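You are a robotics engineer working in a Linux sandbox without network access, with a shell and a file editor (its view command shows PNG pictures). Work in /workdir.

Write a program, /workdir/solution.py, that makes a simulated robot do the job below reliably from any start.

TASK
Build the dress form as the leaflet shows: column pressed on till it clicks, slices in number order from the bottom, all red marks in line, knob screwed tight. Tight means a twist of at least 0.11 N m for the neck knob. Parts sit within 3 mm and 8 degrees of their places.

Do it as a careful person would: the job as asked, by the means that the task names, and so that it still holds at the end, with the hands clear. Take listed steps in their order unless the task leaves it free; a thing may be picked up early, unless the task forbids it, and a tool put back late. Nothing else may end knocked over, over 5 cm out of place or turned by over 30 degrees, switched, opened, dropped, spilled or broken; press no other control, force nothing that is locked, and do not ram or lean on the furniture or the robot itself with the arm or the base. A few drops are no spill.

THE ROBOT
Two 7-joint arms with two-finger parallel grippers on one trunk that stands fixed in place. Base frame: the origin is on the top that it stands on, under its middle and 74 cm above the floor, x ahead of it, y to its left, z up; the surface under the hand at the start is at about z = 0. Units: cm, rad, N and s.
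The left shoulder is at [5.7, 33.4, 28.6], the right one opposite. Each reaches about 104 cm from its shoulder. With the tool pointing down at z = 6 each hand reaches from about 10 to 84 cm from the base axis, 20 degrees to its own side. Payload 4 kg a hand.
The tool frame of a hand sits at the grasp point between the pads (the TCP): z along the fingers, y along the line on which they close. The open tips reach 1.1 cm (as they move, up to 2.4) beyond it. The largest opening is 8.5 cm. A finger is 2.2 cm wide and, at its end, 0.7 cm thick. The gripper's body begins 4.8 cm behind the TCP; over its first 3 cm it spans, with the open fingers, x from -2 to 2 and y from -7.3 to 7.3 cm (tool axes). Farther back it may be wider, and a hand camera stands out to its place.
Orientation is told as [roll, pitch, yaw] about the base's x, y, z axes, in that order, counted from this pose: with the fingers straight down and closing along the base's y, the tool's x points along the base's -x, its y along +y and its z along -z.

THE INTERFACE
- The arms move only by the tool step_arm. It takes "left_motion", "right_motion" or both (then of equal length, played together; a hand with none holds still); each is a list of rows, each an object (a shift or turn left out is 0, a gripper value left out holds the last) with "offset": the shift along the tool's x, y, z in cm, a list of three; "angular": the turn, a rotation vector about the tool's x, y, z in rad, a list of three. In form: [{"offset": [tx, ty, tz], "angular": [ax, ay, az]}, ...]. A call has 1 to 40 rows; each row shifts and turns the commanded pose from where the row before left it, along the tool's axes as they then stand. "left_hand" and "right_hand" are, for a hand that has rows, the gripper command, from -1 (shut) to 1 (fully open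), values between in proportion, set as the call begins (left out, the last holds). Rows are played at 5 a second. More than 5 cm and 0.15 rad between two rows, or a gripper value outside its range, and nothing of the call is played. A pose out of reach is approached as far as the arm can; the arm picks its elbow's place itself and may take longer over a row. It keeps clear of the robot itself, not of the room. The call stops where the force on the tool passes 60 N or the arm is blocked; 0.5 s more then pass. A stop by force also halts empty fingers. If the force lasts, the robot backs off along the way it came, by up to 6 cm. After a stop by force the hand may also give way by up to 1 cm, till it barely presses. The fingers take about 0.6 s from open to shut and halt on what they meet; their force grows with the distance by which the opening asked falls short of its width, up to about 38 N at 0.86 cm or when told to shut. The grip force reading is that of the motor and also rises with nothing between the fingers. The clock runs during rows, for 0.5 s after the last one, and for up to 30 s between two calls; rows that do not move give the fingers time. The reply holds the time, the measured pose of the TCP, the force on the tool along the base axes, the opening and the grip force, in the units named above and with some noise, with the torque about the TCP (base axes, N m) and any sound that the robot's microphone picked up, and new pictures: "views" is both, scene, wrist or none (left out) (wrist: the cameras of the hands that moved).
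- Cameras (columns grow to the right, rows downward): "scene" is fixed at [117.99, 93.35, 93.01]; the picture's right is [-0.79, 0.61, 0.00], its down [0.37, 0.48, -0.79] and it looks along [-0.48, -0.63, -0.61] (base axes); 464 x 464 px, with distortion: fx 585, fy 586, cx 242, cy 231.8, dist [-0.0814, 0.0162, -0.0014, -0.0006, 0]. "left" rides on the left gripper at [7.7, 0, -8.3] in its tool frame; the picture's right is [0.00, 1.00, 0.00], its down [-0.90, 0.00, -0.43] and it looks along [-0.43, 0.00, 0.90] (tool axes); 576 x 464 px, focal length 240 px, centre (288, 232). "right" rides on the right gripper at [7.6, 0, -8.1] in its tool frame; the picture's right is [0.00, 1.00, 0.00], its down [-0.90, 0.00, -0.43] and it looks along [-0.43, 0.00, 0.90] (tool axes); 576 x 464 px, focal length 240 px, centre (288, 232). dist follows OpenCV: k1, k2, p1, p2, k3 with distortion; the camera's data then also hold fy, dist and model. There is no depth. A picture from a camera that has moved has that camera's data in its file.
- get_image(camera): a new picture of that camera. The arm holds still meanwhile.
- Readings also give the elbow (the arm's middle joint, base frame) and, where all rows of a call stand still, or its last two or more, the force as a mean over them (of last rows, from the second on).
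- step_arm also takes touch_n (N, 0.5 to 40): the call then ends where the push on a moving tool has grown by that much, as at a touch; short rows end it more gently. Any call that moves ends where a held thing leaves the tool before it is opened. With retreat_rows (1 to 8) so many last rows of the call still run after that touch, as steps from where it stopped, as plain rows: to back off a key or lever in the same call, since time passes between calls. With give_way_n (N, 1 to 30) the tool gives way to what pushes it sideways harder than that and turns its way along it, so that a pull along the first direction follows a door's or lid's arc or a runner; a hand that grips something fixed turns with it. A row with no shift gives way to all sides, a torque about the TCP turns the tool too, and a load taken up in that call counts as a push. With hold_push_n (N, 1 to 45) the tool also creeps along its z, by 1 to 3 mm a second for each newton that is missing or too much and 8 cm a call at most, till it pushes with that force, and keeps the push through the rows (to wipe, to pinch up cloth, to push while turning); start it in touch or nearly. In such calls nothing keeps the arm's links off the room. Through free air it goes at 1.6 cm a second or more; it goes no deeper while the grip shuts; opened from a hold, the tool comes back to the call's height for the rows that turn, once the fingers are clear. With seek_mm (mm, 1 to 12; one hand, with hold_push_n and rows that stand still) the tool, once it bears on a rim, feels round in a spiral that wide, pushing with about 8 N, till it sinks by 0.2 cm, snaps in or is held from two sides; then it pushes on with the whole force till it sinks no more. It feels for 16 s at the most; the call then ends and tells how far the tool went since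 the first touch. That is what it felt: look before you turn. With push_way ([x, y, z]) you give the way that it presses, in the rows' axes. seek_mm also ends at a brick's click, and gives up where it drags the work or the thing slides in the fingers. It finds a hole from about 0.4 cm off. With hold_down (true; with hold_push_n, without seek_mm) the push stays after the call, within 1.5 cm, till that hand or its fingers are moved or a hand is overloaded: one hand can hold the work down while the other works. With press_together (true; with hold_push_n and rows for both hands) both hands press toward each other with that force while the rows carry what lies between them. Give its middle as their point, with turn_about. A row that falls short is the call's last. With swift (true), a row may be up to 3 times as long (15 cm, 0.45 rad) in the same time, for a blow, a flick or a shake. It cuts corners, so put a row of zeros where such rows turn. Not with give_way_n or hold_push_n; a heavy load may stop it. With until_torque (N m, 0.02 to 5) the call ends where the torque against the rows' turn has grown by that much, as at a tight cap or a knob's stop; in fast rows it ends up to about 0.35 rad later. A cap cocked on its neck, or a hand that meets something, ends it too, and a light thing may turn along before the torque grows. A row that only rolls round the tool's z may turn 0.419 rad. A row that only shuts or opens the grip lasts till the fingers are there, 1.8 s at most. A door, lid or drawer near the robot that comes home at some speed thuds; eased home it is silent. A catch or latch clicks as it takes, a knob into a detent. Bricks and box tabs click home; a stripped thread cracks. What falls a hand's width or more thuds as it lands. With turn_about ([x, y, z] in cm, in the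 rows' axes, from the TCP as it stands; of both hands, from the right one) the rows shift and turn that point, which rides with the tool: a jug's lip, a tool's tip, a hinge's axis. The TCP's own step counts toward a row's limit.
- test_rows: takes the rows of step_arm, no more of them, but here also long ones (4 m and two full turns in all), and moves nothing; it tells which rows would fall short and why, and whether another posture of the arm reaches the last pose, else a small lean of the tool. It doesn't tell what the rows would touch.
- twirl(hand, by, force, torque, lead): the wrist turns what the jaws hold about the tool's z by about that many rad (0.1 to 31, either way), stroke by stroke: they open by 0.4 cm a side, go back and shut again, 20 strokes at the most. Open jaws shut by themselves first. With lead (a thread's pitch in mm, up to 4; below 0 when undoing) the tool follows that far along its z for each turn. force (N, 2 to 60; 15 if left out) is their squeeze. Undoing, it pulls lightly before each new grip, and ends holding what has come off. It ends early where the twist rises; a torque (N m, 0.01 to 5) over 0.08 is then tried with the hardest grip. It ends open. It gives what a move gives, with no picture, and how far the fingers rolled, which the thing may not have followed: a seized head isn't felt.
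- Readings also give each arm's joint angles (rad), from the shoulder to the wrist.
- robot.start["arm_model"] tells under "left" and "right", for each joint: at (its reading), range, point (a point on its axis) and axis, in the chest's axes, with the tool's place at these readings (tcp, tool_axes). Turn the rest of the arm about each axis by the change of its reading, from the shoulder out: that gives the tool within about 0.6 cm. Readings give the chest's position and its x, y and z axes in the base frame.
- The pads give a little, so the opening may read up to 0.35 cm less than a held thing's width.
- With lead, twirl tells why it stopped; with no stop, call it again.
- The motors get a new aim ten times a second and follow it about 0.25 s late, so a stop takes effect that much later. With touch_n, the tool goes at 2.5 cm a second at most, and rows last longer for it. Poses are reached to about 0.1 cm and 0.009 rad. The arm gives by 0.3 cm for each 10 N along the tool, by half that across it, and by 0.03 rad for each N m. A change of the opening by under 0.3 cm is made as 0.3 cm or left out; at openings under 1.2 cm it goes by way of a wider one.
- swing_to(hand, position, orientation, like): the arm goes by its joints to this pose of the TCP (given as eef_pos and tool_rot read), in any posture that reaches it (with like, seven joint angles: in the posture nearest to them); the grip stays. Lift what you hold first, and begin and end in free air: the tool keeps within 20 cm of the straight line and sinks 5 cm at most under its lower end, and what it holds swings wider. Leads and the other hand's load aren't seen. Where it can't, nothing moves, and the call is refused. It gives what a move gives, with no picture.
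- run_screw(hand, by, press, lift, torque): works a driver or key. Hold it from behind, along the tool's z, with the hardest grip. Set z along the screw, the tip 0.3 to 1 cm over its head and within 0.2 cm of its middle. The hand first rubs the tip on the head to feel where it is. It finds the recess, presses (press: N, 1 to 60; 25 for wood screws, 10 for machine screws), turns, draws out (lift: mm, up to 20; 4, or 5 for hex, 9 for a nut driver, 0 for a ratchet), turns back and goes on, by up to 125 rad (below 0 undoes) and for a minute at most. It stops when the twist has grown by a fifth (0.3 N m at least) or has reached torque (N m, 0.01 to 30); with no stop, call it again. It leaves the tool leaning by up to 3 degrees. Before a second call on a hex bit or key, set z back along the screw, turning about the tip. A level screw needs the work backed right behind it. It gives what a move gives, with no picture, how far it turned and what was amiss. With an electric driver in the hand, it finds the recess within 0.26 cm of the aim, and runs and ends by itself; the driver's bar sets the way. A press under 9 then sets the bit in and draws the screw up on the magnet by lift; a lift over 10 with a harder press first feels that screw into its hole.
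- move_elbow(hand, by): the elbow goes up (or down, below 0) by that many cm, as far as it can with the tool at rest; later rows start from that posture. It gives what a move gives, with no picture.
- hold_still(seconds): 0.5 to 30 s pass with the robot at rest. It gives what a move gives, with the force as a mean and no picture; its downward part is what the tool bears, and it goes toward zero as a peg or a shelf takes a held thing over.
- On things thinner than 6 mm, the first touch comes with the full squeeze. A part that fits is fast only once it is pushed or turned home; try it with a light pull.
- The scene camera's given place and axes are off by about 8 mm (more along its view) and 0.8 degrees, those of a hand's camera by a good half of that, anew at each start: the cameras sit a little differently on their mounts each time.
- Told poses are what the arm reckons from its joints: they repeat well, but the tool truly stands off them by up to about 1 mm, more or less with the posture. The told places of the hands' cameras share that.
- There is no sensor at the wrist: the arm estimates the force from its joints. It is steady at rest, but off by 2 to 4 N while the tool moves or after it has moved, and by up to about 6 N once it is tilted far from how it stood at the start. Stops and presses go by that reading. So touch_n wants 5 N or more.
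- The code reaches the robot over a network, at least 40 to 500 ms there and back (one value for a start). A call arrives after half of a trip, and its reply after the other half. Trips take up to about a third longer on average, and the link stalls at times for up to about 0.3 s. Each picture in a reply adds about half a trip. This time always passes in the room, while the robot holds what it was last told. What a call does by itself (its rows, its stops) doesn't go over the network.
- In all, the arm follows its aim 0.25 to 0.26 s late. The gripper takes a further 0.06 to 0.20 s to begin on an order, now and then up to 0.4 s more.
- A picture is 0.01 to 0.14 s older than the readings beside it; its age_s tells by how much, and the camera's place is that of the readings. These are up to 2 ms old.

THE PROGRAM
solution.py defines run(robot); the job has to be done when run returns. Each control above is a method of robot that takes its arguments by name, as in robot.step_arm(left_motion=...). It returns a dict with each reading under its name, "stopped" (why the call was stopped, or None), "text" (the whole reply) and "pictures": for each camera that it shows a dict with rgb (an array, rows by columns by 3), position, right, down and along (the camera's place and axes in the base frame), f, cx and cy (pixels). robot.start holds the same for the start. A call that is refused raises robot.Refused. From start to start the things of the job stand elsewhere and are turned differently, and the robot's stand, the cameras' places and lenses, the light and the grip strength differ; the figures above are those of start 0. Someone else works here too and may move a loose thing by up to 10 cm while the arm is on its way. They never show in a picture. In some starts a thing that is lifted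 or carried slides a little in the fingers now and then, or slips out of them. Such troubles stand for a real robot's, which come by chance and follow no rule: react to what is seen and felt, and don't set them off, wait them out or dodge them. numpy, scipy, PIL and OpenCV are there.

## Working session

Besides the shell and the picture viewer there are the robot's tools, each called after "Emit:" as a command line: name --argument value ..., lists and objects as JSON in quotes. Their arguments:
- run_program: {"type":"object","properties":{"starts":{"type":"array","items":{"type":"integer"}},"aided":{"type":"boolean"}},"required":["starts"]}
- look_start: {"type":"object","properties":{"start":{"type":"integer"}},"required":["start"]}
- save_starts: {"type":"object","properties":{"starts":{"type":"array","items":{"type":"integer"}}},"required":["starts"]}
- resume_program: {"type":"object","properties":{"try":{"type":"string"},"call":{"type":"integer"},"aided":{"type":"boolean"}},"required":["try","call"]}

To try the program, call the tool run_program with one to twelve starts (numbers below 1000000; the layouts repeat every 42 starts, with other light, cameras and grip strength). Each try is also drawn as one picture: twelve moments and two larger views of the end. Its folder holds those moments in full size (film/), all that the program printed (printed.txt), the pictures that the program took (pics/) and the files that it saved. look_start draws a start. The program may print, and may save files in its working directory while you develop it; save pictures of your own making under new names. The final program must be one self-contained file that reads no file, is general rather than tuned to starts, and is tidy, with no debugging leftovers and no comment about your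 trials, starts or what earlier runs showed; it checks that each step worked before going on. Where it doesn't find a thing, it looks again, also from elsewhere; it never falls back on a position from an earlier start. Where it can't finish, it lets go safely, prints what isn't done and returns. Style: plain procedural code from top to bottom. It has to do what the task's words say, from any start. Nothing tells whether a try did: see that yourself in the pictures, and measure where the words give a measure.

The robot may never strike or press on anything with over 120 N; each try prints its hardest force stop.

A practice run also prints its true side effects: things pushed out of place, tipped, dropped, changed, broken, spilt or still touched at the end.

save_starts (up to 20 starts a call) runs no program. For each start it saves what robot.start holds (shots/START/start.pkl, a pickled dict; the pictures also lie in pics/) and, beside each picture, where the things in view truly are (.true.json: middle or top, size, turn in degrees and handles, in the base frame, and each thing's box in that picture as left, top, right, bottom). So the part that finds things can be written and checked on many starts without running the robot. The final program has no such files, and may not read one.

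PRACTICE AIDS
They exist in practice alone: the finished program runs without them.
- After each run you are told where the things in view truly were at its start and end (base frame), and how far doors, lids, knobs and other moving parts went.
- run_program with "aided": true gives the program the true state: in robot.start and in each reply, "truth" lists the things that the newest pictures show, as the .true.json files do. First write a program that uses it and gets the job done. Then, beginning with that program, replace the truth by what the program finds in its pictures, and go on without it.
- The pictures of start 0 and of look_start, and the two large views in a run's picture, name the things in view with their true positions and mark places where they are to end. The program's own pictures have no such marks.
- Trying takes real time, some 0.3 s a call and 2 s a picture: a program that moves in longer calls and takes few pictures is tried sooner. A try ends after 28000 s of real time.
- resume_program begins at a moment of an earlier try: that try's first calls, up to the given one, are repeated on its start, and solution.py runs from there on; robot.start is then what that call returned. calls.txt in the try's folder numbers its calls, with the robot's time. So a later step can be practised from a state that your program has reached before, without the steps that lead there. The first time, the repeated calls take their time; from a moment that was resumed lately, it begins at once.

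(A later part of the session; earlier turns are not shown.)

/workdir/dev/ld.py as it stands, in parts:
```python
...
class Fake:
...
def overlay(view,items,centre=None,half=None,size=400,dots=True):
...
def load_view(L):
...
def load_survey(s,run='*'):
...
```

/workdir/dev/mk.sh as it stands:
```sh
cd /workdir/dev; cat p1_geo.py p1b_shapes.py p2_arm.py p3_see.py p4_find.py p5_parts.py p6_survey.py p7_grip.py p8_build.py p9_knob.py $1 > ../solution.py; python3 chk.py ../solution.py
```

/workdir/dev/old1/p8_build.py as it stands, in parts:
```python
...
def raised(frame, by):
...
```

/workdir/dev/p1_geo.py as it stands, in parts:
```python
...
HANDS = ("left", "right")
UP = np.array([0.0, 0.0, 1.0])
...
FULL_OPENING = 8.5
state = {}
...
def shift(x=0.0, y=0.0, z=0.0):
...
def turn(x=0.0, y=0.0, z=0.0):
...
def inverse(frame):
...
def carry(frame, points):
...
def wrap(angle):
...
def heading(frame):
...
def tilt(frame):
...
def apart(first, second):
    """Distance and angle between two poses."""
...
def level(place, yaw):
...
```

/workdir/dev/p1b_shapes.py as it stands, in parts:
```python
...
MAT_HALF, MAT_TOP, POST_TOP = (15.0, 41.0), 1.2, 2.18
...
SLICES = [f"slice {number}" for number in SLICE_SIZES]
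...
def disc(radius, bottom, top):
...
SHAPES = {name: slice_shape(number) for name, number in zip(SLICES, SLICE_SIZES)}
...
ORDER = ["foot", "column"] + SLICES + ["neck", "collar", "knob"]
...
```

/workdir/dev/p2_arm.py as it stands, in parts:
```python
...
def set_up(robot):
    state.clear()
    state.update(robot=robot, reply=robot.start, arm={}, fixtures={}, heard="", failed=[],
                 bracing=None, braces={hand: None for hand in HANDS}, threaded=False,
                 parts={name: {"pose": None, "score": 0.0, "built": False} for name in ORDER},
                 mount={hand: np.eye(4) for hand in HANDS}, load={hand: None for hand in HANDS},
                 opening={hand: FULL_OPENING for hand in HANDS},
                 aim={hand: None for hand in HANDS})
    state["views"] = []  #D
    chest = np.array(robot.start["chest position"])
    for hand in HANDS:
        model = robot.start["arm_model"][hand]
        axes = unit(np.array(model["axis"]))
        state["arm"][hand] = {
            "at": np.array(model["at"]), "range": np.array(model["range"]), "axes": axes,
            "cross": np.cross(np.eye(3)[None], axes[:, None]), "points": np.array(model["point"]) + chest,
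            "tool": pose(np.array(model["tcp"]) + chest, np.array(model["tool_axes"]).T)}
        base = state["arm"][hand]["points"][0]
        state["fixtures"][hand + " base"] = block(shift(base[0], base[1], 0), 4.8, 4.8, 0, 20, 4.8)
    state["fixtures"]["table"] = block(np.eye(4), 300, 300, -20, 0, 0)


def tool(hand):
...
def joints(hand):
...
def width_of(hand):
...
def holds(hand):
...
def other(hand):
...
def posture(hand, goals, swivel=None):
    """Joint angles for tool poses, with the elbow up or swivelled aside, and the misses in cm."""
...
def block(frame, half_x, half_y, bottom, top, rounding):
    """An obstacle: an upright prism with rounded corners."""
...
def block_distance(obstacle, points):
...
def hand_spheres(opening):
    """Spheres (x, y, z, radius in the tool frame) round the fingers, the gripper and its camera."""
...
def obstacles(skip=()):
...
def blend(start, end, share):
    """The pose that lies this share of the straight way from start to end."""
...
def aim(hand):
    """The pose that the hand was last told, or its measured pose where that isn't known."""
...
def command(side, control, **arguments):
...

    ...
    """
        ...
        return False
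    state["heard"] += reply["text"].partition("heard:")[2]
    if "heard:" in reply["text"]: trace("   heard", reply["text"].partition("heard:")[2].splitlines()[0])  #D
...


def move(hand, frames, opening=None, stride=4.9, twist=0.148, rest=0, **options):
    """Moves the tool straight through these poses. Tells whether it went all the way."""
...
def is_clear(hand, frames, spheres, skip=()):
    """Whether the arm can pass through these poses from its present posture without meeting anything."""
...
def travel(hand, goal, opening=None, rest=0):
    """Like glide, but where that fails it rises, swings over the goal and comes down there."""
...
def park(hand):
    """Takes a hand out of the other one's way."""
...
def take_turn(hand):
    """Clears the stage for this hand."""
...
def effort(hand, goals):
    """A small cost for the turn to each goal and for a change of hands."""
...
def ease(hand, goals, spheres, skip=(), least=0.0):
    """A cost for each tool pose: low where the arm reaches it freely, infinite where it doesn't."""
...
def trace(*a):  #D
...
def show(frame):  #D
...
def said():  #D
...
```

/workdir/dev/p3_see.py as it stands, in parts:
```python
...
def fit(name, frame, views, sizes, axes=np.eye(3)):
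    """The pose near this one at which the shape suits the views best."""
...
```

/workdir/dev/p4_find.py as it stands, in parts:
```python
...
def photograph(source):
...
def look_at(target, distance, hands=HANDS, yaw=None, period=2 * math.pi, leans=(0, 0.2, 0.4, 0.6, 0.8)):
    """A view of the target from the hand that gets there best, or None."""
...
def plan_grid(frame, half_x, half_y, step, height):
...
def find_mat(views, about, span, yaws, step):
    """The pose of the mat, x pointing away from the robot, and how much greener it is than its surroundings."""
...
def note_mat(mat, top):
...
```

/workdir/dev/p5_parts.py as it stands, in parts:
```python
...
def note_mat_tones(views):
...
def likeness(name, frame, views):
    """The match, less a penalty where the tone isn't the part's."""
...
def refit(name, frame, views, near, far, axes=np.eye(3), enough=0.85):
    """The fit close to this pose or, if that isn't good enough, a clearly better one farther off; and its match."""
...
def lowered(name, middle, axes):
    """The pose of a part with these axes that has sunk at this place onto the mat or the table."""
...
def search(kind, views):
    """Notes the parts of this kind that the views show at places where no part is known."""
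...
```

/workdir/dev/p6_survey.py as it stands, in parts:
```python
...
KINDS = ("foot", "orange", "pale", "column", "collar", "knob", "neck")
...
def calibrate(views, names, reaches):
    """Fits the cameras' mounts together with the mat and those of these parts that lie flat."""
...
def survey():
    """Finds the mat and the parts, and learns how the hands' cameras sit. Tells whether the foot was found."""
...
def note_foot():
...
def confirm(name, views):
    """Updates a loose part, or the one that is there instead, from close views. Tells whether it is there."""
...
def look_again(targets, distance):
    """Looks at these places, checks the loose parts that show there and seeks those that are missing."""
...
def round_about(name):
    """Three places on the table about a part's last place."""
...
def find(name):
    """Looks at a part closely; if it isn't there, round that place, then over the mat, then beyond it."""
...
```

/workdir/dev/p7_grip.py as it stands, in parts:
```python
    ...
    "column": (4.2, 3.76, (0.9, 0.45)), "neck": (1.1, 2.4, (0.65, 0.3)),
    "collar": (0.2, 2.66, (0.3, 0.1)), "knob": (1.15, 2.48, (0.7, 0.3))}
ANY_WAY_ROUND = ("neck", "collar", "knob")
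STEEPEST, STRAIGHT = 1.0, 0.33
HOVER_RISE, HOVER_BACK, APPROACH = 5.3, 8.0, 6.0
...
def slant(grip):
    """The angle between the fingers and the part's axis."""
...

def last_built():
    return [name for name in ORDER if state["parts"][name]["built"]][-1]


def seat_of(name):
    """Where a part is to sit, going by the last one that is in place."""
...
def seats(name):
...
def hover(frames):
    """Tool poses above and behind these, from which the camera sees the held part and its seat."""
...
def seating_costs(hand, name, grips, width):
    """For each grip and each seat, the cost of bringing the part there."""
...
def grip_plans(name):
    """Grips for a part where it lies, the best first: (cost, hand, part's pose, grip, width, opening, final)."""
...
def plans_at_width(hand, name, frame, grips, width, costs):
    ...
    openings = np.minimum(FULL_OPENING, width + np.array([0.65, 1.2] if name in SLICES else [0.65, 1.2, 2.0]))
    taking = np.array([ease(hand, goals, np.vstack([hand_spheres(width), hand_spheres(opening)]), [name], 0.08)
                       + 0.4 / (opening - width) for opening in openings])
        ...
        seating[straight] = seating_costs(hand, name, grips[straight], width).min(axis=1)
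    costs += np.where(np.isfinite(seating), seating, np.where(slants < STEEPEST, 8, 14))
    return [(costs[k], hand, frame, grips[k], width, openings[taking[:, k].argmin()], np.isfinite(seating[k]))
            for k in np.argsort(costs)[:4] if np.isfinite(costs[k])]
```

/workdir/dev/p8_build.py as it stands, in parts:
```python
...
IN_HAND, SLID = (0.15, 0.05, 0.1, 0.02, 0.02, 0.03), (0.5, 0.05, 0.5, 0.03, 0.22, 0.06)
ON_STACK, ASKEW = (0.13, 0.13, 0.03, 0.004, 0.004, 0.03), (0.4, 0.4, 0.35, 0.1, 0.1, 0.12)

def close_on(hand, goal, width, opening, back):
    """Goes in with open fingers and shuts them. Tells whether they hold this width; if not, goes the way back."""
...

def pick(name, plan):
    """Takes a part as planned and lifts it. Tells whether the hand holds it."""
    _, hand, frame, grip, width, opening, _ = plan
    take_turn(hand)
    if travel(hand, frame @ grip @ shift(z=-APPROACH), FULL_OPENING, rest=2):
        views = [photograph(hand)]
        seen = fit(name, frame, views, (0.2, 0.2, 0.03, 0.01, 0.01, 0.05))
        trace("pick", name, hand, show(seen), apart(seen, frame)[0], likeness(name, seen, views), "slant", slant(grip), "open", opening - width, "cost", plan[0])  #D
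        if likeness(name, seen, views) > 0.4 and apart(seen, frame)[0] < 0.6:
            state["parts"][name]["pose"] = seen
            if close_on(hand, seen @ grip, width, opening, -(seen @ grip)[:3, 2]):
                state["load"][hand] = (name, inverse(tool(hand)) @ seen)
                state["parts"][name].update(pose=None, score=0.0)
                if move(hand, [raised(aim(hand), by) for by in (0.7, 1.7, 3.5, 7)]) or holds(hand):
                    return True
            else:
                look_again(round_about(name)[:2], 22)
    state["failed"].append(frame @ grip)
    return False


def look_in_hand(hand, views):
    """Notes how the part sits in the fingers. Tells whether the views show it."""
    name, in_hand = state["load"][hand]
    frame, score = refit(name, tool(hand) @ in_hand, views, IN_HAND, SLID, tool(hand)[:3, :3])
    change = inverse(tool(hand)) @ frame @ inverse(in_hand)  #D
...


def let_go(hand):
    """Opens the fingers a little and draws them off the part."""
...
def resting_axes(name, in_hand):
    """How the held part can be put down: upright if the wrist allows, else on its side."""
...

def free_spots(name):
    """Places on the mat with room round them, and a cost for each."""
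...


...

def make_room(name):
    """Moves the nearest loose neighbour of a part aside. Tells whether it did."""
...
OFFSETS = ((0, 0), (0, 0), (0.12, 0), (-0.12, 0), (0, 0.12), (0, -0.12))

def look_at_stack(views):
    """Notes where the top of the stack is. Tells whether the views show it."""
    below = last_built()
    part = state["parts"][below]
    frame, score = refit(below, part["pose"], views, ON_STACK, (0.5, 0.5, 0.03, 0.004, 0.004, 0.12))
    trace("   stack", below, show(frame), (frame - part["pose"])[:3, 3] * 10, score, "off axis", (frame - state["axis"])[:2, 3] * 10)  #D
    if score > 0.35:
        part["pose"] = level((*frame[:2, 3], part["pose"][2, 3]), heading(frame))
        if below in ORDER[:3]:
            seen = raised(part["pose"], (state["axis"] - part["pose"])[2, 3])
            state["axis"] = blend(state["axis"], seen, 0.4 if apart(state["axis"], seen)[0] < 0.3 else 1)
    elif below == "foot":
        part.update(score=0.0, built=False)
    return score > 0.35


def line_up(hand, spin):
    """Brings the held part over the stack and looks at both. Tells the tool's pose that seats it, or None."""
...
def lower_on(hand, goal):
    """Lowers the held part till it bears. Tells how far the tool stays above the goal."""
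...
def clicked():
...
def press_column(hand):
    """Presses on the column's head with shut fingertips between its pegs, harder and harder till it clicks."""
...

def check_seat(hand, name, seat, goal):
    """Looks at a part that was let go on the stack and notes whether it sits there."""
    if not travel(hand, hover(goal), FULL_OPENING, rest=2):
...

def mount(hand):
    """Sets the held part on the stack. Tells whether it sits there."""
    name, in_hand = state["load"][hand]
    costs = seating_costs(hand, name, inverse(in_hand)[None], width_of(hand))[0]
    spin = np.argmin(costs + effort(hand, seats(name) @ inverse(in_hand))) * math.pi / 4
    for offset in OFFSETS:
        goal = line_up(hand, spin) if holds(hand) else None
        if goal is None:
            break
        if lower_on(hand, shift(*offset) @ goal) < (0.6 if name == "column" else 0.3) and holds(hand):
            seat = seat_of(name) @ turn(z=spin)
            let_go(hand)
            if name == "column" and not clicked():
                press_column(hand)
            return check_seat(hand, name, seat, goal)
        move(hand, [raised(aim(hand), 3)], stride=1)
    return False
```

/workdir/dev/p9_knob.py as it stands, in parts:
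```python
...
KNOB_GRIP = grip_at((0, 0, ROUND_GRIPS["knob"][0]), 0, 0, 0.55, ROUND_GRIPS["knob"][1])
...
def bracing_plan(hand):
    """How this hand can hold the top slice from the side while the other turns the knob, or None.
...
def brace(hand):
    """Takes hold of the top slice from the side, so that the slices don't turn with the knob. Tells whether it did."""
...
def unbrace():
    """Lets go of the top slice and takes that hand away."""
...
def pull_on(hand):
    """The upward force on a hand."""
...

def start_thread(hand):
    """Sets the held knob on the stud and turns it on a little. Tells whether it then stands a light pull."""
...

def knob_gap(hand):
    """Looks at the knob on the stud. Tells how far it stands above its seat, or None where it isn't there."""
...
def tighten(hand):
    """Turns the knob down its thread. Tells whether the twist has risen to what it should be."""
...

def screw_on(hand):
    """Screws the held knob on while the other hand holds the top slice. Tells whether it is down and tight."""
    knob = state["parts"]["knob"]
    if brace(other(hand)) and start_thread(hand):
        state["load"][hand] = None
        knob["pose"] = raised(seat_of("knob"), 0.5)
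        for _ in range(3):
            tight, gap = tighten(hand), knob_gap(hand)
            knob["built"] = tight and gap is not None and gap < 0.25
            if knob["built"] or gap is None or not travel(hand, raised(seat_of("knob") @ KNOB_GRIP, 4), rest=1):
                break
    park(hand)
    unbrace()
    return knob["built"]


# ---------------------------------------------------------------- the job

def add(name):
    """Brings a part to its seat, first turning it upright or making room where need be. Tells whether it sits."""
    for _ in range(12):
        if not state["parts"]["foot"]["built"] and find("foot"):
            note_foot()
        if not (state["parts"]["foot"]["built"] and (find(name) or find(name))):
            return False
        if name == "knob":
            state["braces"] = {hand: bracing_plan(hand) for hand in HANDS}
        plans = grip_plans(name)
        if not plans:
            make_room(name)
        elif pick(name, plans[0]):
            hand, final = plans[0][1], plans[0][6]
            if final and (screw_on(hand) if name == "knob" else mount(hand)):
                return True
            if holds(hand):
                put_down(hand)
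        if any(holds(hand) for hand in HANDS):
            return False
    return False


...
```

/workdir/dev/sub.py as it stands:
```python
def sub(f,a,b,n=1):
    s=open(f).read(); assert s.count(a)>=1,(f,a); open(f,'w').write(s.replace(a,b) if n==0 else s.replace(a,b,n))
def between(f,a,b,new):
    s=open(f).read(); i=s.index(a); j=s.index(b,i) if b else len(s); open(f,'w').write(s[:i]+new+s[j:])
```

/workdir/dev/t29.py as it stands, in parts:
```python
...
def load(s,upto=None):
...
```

View /tmp/m.png

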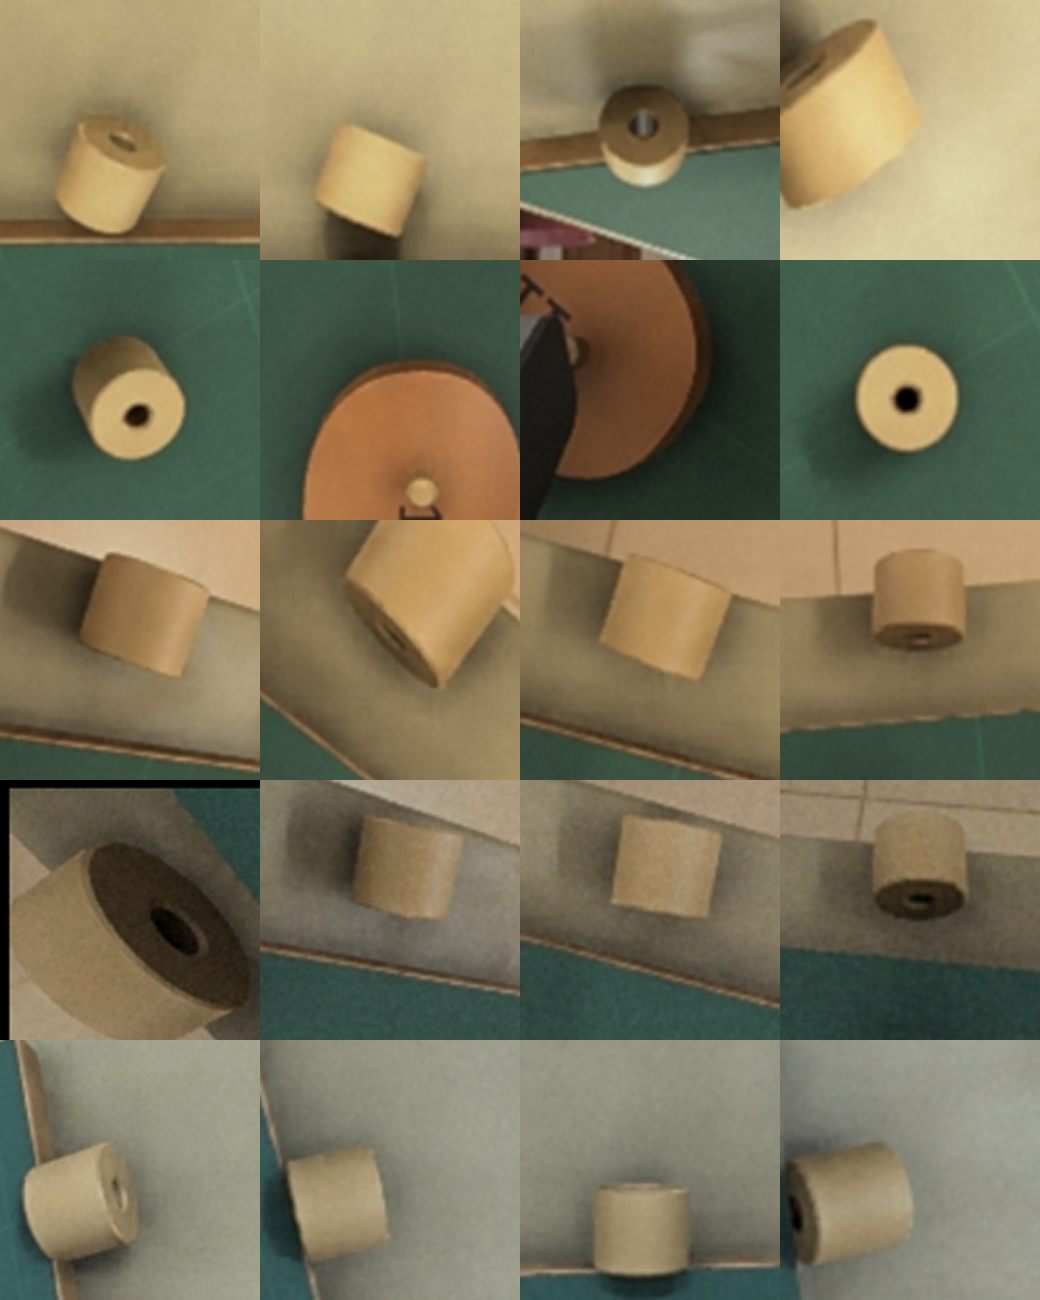

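```bash
cd /workdir/dev; cat > ed8.py <<'EOF'
from sub import *
f='p7_grip.py'
sub(f,'"collar": (0.2, 2.66, (0.3, 0.1))','"collar": (0.2, 2.66, (0.55, 0.27))')
sub(f,'''def last_built():''','''def overhang(axes, name, grip, width):
    """How far the fingers stand out under a part that they hold by this grip and with these axes."""
    spheres = hand_spheres(width)
    lowest = np.min(carry(axes @ grip, spheres[:, :3])[:, 2] - spheres[:, 3])
    return max(0.0, carry(axes, SHAPES[name]["skin"])[:, 2].min() - lowest)


def last_built():''')
sub(f,'''    taking = np.array([ease(hand, goals, np.vstack([hand_spheres(width), hand_spheres(opening)]), [name], 0.08)''',
'''    least = -0.12 if name == "collar" else 0.08
    taking = np.array([ease(hand, goals, np.vstack([hand_spheres(width), hand_spheres(opening)]), [name], least)''')
sub(f,'''    costs += np.where(np.isfinite(seating), seating, np.where(slants < STEEPEST, 8, 14))
''','''    falls = np.array([overhang(np.eye(4), name, grip, width) for grip in grips])
    costs += np.where(np.isfinite(seating), seating, np.where(slants < STEEPEST, 8 + 8 * falls, 14))
''')
f='p8_build.py'
sub(f,'''ON_STACK, ASKEW =''','''KNOB_SLID = (0.5, 0.05, 0.5, 0.02, 0.02, 0.02)
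ON_STACK, ASKEW =''')
between(f,'def pick(','def look_in_hand(','''def pick(name, plan):
    """Takes a part as planned and lifts it. Tells whether the hand holds it."""
    _, hand, frame, grip, width, opening, _ = plan
    take_turn(hand)
    if travel(hand, frame @ grip @ shift(z=-APPROACH), FULL_OPENING, rest=2):
        views = [photograph(hand)]
        seen = fit(name, frame, views, (0.2, 0.2, 0.03, 0.01, 0.01, 0.05))
        way = [seen @ grip @ shift(z=-back) for back in (4, 2, 0)] + [raised(seen @ grip, by) for by in (2, 4.5, 7)]
        trace("pick", name, hand, show(seen), apart(seen, frame)[0], likeness(name, seen, views), "slant", slant(grip), "open", opening - width, "cost", plan[0])  #D
        if (likeness(name, seen, views) > 0.4 and apart(seen, frame)[0] < 0.6
                and is_clear(hand, way, hand_spheres(opening), [name])):
            state["parts"][name]["pose"] = seen
            if close_on(hand, seen @ grip, width, opening, -(seen @ grip)[:3, 2]):
                state["load"][hand] = (name, inverse(tool(hand)) @ seen)
                state["parts"][name].update(pose=None, score=0.0)
                if move(hand, [raised(aim(hand), by) for by in (0.7, 1.7, 3.5, 7)]) or holds(hand):
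                    return True
            else:
                look_again(round_about(name)[:2], 22)
    state["failed"].append(frame @ grip)
    return False


''')
sub(f,'''views, IN_HAND, SLID, tool(hand)[:3, :3])''','''views, IN_HAND, KNOB_SLID if name == "knob" else SLID,
                         tool(hand)[:3, :3])''')
between(f,'def free_spots(','def make_room(','''def free_spots(name, avoided):
    """Places on the mat with room round them, and a cost for each."""
    spots = plan_grid(state["mat"], MAT_HALF[0] - 5, MAT_HALF[1] - 11, 2.0, MAT_TOP).reshape(-1, 3)
    others = obstacles([name, "mat", "table", "leaflet"]) + [block(frame, *disc(2, -2, 2)) for frame in avoided]
    room = np.min([block_distance(one, spots + 0.6 * UP) for one in others], axis=0) - SHAPES[name]["blocks"][0][0]
    from_foot = np.linalg.norm(spots - state["axis"][:3, 3], axis=1)
    cost = (np.maximum(0, 3 - room) + 50 * (room < 0.5) + 0.25 * np.maximum(0, 18 - from_foot)
            + 0.05 * np.linalg.norm(spots[:, :2] - (50, 0), axis=1))
    chosen = np.argsort(cost)[:40]
    return spots[chosen], cost[chosen]


def place_to_put(hand, avoided):
    """The pose in which the held part can best be put down and taken again, or None."""
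    name, in_hand = state["load"][hand]
    axes, (spots, spot_costs) = resting_axes(name, in_hand), free_spots(name, avoided)
    fall, fingers = overhang(axes, name, inverse(in_hand), width_of(hand)), hand_spheres(width_of(hand) + 1.3)
    options = []
    for yaw in np.arange(12) * math.pi / 6:
        frames = np.array([lowered(name, spot, turn(z=yaw) @ axes) for spot in spots])
        goals = raised(frames @ inverse(in_hand), fall)
        costs = spot_costs + ease(hand, goals, fingers, least=-0.15) + effort(hand, goals)
        for stage in (raised(goals, 5), goals @ shift(z=-5)):
            costs += ease(hand, stage, fingers) / 2
        if np.isfinite(costs.min()):
            state["parts"][name]["pose"] = frames[np.argmin(costs)]
            options.append((costs.min() + min([plan[0] for plan in grip_plans(name)] + [30]), frames[np.argmin(costs)]))
            state["parts"][name]["pose"] = None
    trace("   places", len(options), "fall", fall)  #D
    return raised(min(options, key=lambda option: option[0])[1], fall) if options else None


def put_down(hand):
    """Sets the held part on a free place of the mat. Tells whether it did."""
    avoided = []
    for tries_left in range(5, -1, -1):
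        frame = place_to_put(hand, avoided) if holds(hand) else None
        if frame is None:
            break
        avoided.append(frame)
        if travel(hand, raised(frame @ inverse(state["load"][hand][1]), 5), rest=2):
            look_in_hand(hand, [photograph(hand)])
            goal = frame @ inverse(state["load"][hand][1])
            way = [raised(goal, 3), raised(goal, 1), goal @ shift(z=-2.5), goal @ shift(z=-5)]
            if is_clear(hand, way, hand_spheres(width_of(hand) + 1.3)):
                move(hand, [raised(goal, 2.2)])
                move(hand, [raised(goal, -0.15)], stride=0.3, touch_n=6)
                trace("put down", show(frame), bool(state["reply"]["stopped"]), (tool(hand) - goal)[:3, 3] * 10, state["reply"][hand + "_ft_force"])  #D
                if holds(hand) and ((tool(hand) - goal)[2, 3] < 0.8 or tries_left < 3):
                    let_go(hand)
                    return True
                move(hand, [raised(goal, 5)])
    return False


''')
between(f,'def look_at_stack(','def line_up(','''def look_at_stack(views):
    """Notes where the top of the stack is, or that its top part is to be sought. Tells whether the views show it."""
    below = last_built()
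    part = state["parts"][below]
    frame, score = refit(below, part["pose"], views, ON_STACK, (0.5, 0.5, 0.03, 0.004, 0.004, 0.12), enough=0.7)
    trace("   stack", below, show(frame), (frame - part["pose"])[:3, 3] * 10, score, "off axis", (frame - state["axis"])[:2, 3] * 10)  #D
    if score > 0.35:
        part["pose"] = level((*frame[:2, 3], part["pose"][2, 3]), heading(frame))
        if below in ORDER[:3]:
            seen = raised(part["pose"], (state["axis"] - part["pose"])[2, 3])
            state["axis"] = blend(state["axis"], seen, 0.4 if apart(state["axis"], seen)[0] < 0.3 else 1)
    elif below != "column":
        part.update(score=0.0, built=False)
    return score > 0.35


''')
between(f,'def check_seat(','def mount(','''def note_seated(name):
    """Notes a part as built if it is at its seat, upright and with its mark in line. Tells whether it is."""
    part, seat = state["parts"][name], seat_of(name)
    off, turned = (part["pose"] - seat)[:3, 3], abs(wrap(heading(part["pose"]) - heading(seat)))
    sits = (part["score"] > 0.35 and np.linalg.norm(off[:2]) < 0.35 and abs(off[2]) < 0.25
            and math.sin(tilt(part["pose"])) < 0.07 and (name in ANY_WAY_ROUND or turned < 0.12))
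    if np.linalg.norm(off[:2]) < 3: trace("   placed" if sits else "   NOT PLACED", show(part["pose"]), off * 10, part["score"])  #D
    if clicked() if name == "column" else sits:
        part.update(pose=level((*part["pose"][:2, 3], seat[2, 3]), heading(part["pose"])) if sits else seat, built=True)
    return part["built"]


def check_seat(hand, name, seat, goal):
    """Looks at a part that was let go on the stack. Tells whether it sits there."""
    if not travel(hand, hover(goal), FULL_OPENING, rest=2):
        look_at(seat[:3, 3], 17, [hand])
    frame, score = refit(name, seat, [photograph(hand)], ON_STACK, ASKEW, enough=0.55)
    state["parts"][name].update(pose=frame, score=score)
    return note_seated(name)


''')
f='p9_knob.py'
between(f,'def start_thread(','def knob_gap(','''def roll_of(hand, angles):
    """The last joint's angle, counted the way that tightens a right-hand thread."""
    arm = state["arm"][hand]
    return angles[..., 6] * np.sign(arm["axes"][6] @ arm["tool"][:3, 2])


def start_thread(hand):
    """Sets the held knob on the stud and turns it on a little. Tells whether it then stands a light pull."""
    grip = inverse(state["load"][hand][1])
    rolls = roll_of(hand, posture(hand, seats("knob") @ grip)[0])
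    spin = np.argmin(seating_costs(hand, "knob", grip[None], width_of(hand))[0] + 0.7 * rolls) * math.pi / 4
    for offset in OFFSETS:
        goal = line_up(hand, spin) if holds(hand) else None
        if goal is None:
            break
        lower_on(hand, shift(*offset) @ goal)
        axis, by = shift(*offset) @ seat_of("knob"), np.clip(2.7 - roll_of(hand, joints(hand)), 0.2, 4.6)
        move(hand, [axis @ turn(z=-step) @ inverse(axis) @ aim(hand) for step in np.arange(0.14, by, 0.14)],
             rest=1, hold_push_n=5)
        trace("   first turn", by, joints(hand), (tool(hand) - goal)[:3, 3] * 10, state["reply"][hand + "_ft_force"], said()[:200])  #D
        move(hand, [raised(aim(hand), 0.2)], rest=2)
        bearing, before = tool(hand), pull_on(other(hand))
        for _ in range(5):
            move(hand, [raised(aim(hand), 0.3)], stride=0.15, rest=2)
            trace("   pull", (tool(hand) - bearing)[:3, 3] * 10, state["reply"][hand + "_ft_force"], pull_on(other(hand)) - before, said()[:200])  #D
            if holds(hand) and pull_on(other(hand)) - before > 2.0:
                move(hand, [bearing], stride=0.3)
                return True
    return False


''')
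between(f,'def screw_on(',None,'''def screw_on(hand):
    """Screws the held knob on while the other hand holds the top slice, and notes whether it is down and tight."""
    knob = state["parts"]["knob"]
    if brace(other(hand)) and start_thread(hand):
        state["load"][hand] = None
        knob["pose"] = raised(seat_of("knob"), 0.5)
        for _ in range(3):
            tight, gap = tighten(hand), knob_gap(hand)
            state["threaded"] = tight or gap is not None
            knob["built"] = tight and gap is not None and gap < 0.35
            if knob["built"] or not (state["threaded"] and travel(hand, raised(seat_of("knob") @ KNOB_GRIP, 4), rest=1)):
                break
    park(hand)
    unbrace()


# ---------------------------------------------------------------- the job

def work_on(name):
    """Takes a part one step on: to its seat, or upright onto the mat. Tells whether the work can go on."""
    if not (find(name) or find(name)):
        return False
    frame = state["parts"][name]["pose"]
    if name == "foot":
        note_foot()
        return True
    if name != "knob" and note_seated(name):
        return True
    if name == "collar" and abs(frame[2, 3] - POST_TOP) < 0.2 and tilt(frame) < 0.05:
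        state["fixtures"]["post"] = block(frame, *disc(0.6, -POST_TOP, 0))
    if name == "knob":
        state["braces"] = {hand: bracing_plan(hand) for hand in HANDS}
    plans = grip_plans(name)
    if not plans:
        make_room(name)
    elif pick(name, plans[0]):
        hand, final = plans[0][1], plans[0][6]
        if final:
            (screw_on if name == "knob" else mount)(hand)
        if holds(hand):
            put_down(hand)
    return not (state["threaded"] or any(holds(hand) for hand in HANDS))


def stand_back():
    """Lets go of what the hands still hold and takes them away."""
    for hand in HANDS:
        if holds(hand):
            put_down(hand)
    for hand in HANDS:
        park(hand)


def missing():
    return [name for name in ORDER if not state["parts"][name]["built"]]


def run(robot):
    set_up(robot)
    try:  #D
        build()  #D
    finally:  #D
        import pickle  #D
        pickle.dump((robot.start, state["views"]), open("log.pkl", "wb"))  #D
        pickle.dump(state["trail"], open("trail.pkl", "wb"))  #D


def build():  #D
    tries = dict.fromkeys(ORDER, 0)
    going = survey()
    while going and missing() and tries[missing()[0]] < 14:
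        tries[missing()[0]] += 1
        going = work_on(missing()[0])
    stand_back()
    print("Not in place: " + ", ".join(missing()) if missing() else "The dress form is built and its knob is tight.")
''')
f='p2_arm.py'
sub(f,'''    state["views"] = []  #D''','''    state["views"], state["trail"] = [], []  #D''')
sub(f,'''    state["heard"] += reply''','''    state["trail"].append((side, control, arguments, {k: v for k, v in reply.items() if k != "pictures"}, {n: dict(p) for n, p in state["parts"].items()}, dict(state["load"]), dict(state["mount"]), state.get("mat"), state.get("axis"), state.get("tone"), len(state["views"])))  #D
    state["heard"] += reply''')
f='p8_build.py'
between(f,'def mount(',None,'''def mount(hand):
    """Sets the held part on the stack, trying a little to each side where it doesn't sink home."""
    name, in_hand = state["load"][hand]
    costs = seating_costs(hand, name, inverse(in_hand)[None], width_of(hand))[0]
    spin = np.argmin(costs + effort(hand, seats(name) @ inverse(in_hand))) * math.pi / 4
    for offset in OFFSETS:
        goal = line_up(hand, spin) if holds(hand) else None
        if goal is None:
            return
        if lower_on(hand, shift(*offset) @ goal) < (0.6 if name == "column" else 0.3) and holds(hand):
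            seat = seat_of(name) @ turn(z=spin)
            let_go(hand)
            if name == "column" and not clicked():
                press_column(hand)
            check_seat(hand, name, seat, goal)
            return
        move(hand, [raised(aim(hand), 3)], stride=1)
''')
sub(f,'''    """Looks at a part that was let go on the stack. Tells whether it sits there."""''','''    """Looks at a part that was let go on the stack and notes whether it sits there."""''')
sub(f,"    return note_seated(name)\n","    note_seated(name)\n")
EOF
python3 ed8.py; sh mk.sh; grep -n "last_built\|seat_of(" p*.py | wc -l
```

```text
unused: ['slice_shape', 'label'] dups: []
20
```

```bash
cd /workdir/dev; cat > ed9.py <<'EOF'
from sub import *
f='p7_grip.py'
sub(f,'''    return [name for name in ORDER if state["parts"][name]["built"]][-1]''','''    return [name for name in ORDER if state["parts"][name]["built"] or name == "foot"][-1]''')
f='p8_build.py'
sub(f,'''and math.sin(tilt(part["pose"])) < 0.07 and''','''and tilt(part["pose"]) < 0.07 and''')
sub(f,'''    if clicked() if name == "column" else sits:''','''    if (clicked() and np.linalg.norm(off) < 2) if name == "column" else sits:''')
sub('p2_arm.py',', threaded=False,',',')
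f='p9_knob.py'
between(f,'def screw_on(','def stand_back(','''def reach_knob(hand):
    """Brings the open hand over the knob on the stud. Tells whether it got there."""
    goals = raised(seats("knob") @ KNOB_GRIP, 4)
    best = np.argmin(ease(hand, goals, hand_spheres(FULL_OPENING)) + effort(hand, goals))
    return travel(hand, goals[best], FULL_OPENING, rest=1)


def screw_on(hand):
    """Screws the knob on while the other hand holds the top slice, and notes whether it is down and tight."""
    knob = state["parts"]["knob"]
    if brace(other(hand)) and (start_thread(hand) if holds(hand) else reach_knob(hand)):
        state["load"][hand] = None
        knob["pose"] = raised(seat_of("knob"), 0.5)
        for _ in range(2):
            tight, gap = tighten(hand), knob_gap(hand)
            knob["built"] = tight and gap is not None and gap < 0.35
            if knob["built"] or gap is None or not reach_knob(hand):
                break
    park(hand)
    unbrace()


# ---------------------------------------------------------------- the job

def work_on(name):
    """Takes a part one step on: to its seat, or upright onto the mat. Tells whether the work can go on."""
    if not (find(name) or find(name)):
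        return False
    frame = state["parts"][name]["pose"]
    if name == "foot":
        note_foot()
        return True
    if name == "knob":
        state["braces"] = {hand: bracing_plan(hand) for hand in HANDS}
        turners = [hand for hand in HANDS if state["braces"][other(hand)]]
        if not turners:
            return False
        if apart(frame, seat_of(name))[0] < 1.0 and tilt(frame) < 0.25:
            screw_on(turners[0])
            return True
    elif note_seated(name):
        return True
    if name == "collar" and abs(frame[2, 3] - POST_TOP) < 0.2 and tilt(frame) < 0.05:
        state["fixtures"]["post"] = block(frame, *disc(0.6, -POST_TOP, 0))
    plans = grip_plans(name)
    if not plans:
        make_room(name)
    elif pick(name, plans[0]):
        hand, final = plans[0][1], plans[0][6]
        if final:
            (screw_on if name == "knob" else mount)(hand)
        if holds(hand):
            put_down(hand)
    return not any(holds(hand) for hand in HANDS)


''')
EOF
python3 ed9.py; sh mk.sh
cat > t28.py <<'EOF'
exec(open('/workdir/dev/ld.py').read())
trace=lambda *a:None
def offline_survey(s,run='*'):
    start,V=load_survey(s,run)
    view=[v for v in V if not v['hand']][-1]; views=[v for v in V if v['hand']][:12]
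    mat, contrast = find_mat([view], shift(50), 40, np.arange(-1.57, 1.57, 0.05), 1.0)
    note_mat(find_mat([view], mat, 3, np.arange(-0.05, 0.051, 0.01), 0.3)[0], 7)
    note_mat(find_mat(views, state["mat"], 4, np.arange(-0.05, 0.051, 0.01), 0.3)[0], MAT_TOP)
    note_mat_tones(views)
    calibrate(views, [], (1.0, 1.0, 0.6, 0.3, 0.2, 0.1))
    search("foot", views)
    calibrate(views, ["foot"], (0.5, 0.3, 0.2, 0.1, 0.05))
    for kind in KINDS: search(kind, views)
    calibrate(views, ["foot"] + SLICES, (0.2, 0.1, 0.05, 0.05))
    state['parts']['foot']['built']=True
    state['reply']=start
    return start,views
def load_state(s):
    f=f'/tmp/sv{s}.pkl'
    if not os.path.exists(f):
        start,_=offline_survey(s,'0*'); pickle.dump((start,{k:state[k] for k in ('parts','mount','mat','tone')}),open(f,'wb'))
    start,st=pickle.load(open(f,'rb')); set_up(Fake(start)); state.update(st); note_mat(st['mat'],MAT_TOP); note_foot()
if __name__=='__main__':
  for s in map(int,sys.argv[1:]):
    load_state(s)
    out=[];t=time.time()
    for n in ORDER[1:]:
        p=state['parts'][n]
        if n=='knob': state["braces"] = {hand: bracing_plan(hand) for hand in HANDS}
        if p['pose'] is None: out.append(n+':MISSING')
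        else:
            P=grip_plans(n)
            d=np.linalg.norm((p['pose']-state['axis'])[:2,3])
            if not P: out.append(f'{n}:NONE(tilt {tilt(p["pose"]):.2f} d{d:.0f})')
            elif P[0][0]>2.6: out.append(f'{n}:{P[0][0]:.1f}{P[0][1][0]}{"" if P[0][6] else "*"} s{slant(P[0][3]):.1f} t{tilt(p["pose"]):.1f} d{d:.0f}')
        p['pose']=seat_of(n); p['built']=True
    print(s,'%.0fs'%(time.time()-t),' | '.join(out),flush=True)
EOF
export OMP_NUM_THREADS=1; (python3 t28.py 0 1 2 4 5 9 7 > /tmp/a.txt 2>&1 &  python3 t28.py 12 13 15 16 18 19 14 > /tmp/b.txt 2>&1; wait); cat /tmp/a.txt /tmp/b.txt
```

```text
unused: ['slice_shape', 'label'] dups: []
0 11s column:9.2l* s0.6 t1.4 d12 | slice 6:MISSING | slice 12:MISSING | neck:10.0r* s0.8 t1.6 d44 | knob:MISSING
1 11s column:10.1l* s0.8 t1.5 d24 | slice 5:9.4r* s0.3 t0.0 d35 | slice 6:9.5r* s0.5 t0.3 d43 | neck:17.8r* s1.2 t1.6 d43 | knob:8.6r* s0.1 t0.0 d39
2 14s column:9.7l* s0.9 t1.8 d12 | slice 3:9.9l* s0.5 t0.3 d30 | knob:8.5r* s0.1 t0.0 d39
4 11s column:9.3r* s0.5 t1.5 d13 | slice 8:10.1r* s0.8 t0.3 d39 | neck:10.2l* s0.9 t1.5 d24
5 13s knob:10.0l* s0.8 t1.6 d48
9 11s column:9.2r* s0.5 t1.5 d12 | slice 6:11.0r* s0.5 t0.0 d40 | neck:11.3r* s0.9 t1.5 d27 | knob:9.0r* s0.3 t0.0 d45
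7 11s column:9.6r* s0.8 t1.5 d26 | slice 4:11.6l* s0.8 t0.4 d36 | slice 5:10.7r* s0.5 t0.4 d15
12 12s column:16.6l* s1.6 t1.8 d13 | slice 3:4.1r s0.1 t0.0 d30
13 14s column:10.9r* s0.9 t1.4 d8
15 11s column:16.8l* s1.6 t1.4 d9 | neck:10.1r* s0.8 t1.6 d42
16 9s column:9.2l* s0.5 t1.5 d14 | slice 12:11.0l* s0.5 t0.5 d13 | neck:10.2r* s0.9 t1.5 d45
18 10s column:9.7l* s0.6 t1.5 d26 | slice 7:3.7l s0.3 t0.5 d42 | slice 8:9.9r* s0.8 t0.3 d42 | knob:9.2r* s0.1 t0.0 d42
19 12s slice 6:MISSING | knob:MISSING
14 11s column:10.1l* s0.9 t1.5 d24
```

```bash
cd /workdir/dev; cat > t39.py <<'EOF'
exec(open('/workdir/dev/t28.py').read().split("if __name__")[0])
start,views=offline_survey(4,'014')
_,LOG=pickle.load(open('../runs/014_start4/log.pkl','rb'))
calls=[l.split() for l in open('../runs/014_start4/calls.txt') if 'get_image' in l]
V=[(float(c[1]),load_view(L)) for c,L in zip(calls,LOG) if float(c[1])>705 and float(c[1])<765]
state['axis']=state['parts']['foot']['pose']
ims=[]
for t0,t1 in ((710,714.5),(721,725),(753,762)):
    vs=[v for t,v in V if t0<t<=t1]
    state['parts']['collar'].update(pose=level((39.66,-6.46,2.0),0),score=0.4)
    ok=confirm('collar',vs); p=state['parts']['collar']
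    print(len(vs),ok,fmt(p['pose']),p['score'])
    ims+=[overlay(v,[('collar',p['pose'])],size=300,half=30) for v in vs[:2]]
    P=grip_plans('collar'); print([(round(q[0],1),q[1],round(slant(q[3]),2),q[6]) for q in P[:3]])
cv2.imwrite('/tmp/m.png',np.hstack(ims)[...,::-1])
EOF
OMP_NUM_THREADS=1 python3 t39.py
```

```text
2 True   39.56   -6.85   2.16 yaw   60.2 tilt 51.8 0.6818170798521302
[(np.float64(1.1), 'left', 0.15, np.True_), (np.float64(1.1), 'left', 0.3, np.True_), (np.float64(1.2), 'right', 0.3, np.True_)]
1 True   39.58   -6.86   1.85 yaw   43.1 tilt 50.4 0.5994388520604146
[(np.float64(1.7), 'left', 0.3, np.True_), (np.float64(1.7), 'left', 0.0, np.True_), (np.float64(1.7), 'right', 0.3, np.True_)]
2 True   39.53   -6.87   2.24 yaw   92.9 tilt 51.7 0.6158002110519268
[(np.float64(0.9), 'left', 0.15, np.True_), (np.float64(1.0), 'left', 0.3, np.True_), (np.float64(1.0), 'left', 0.15, np.True_)]
```

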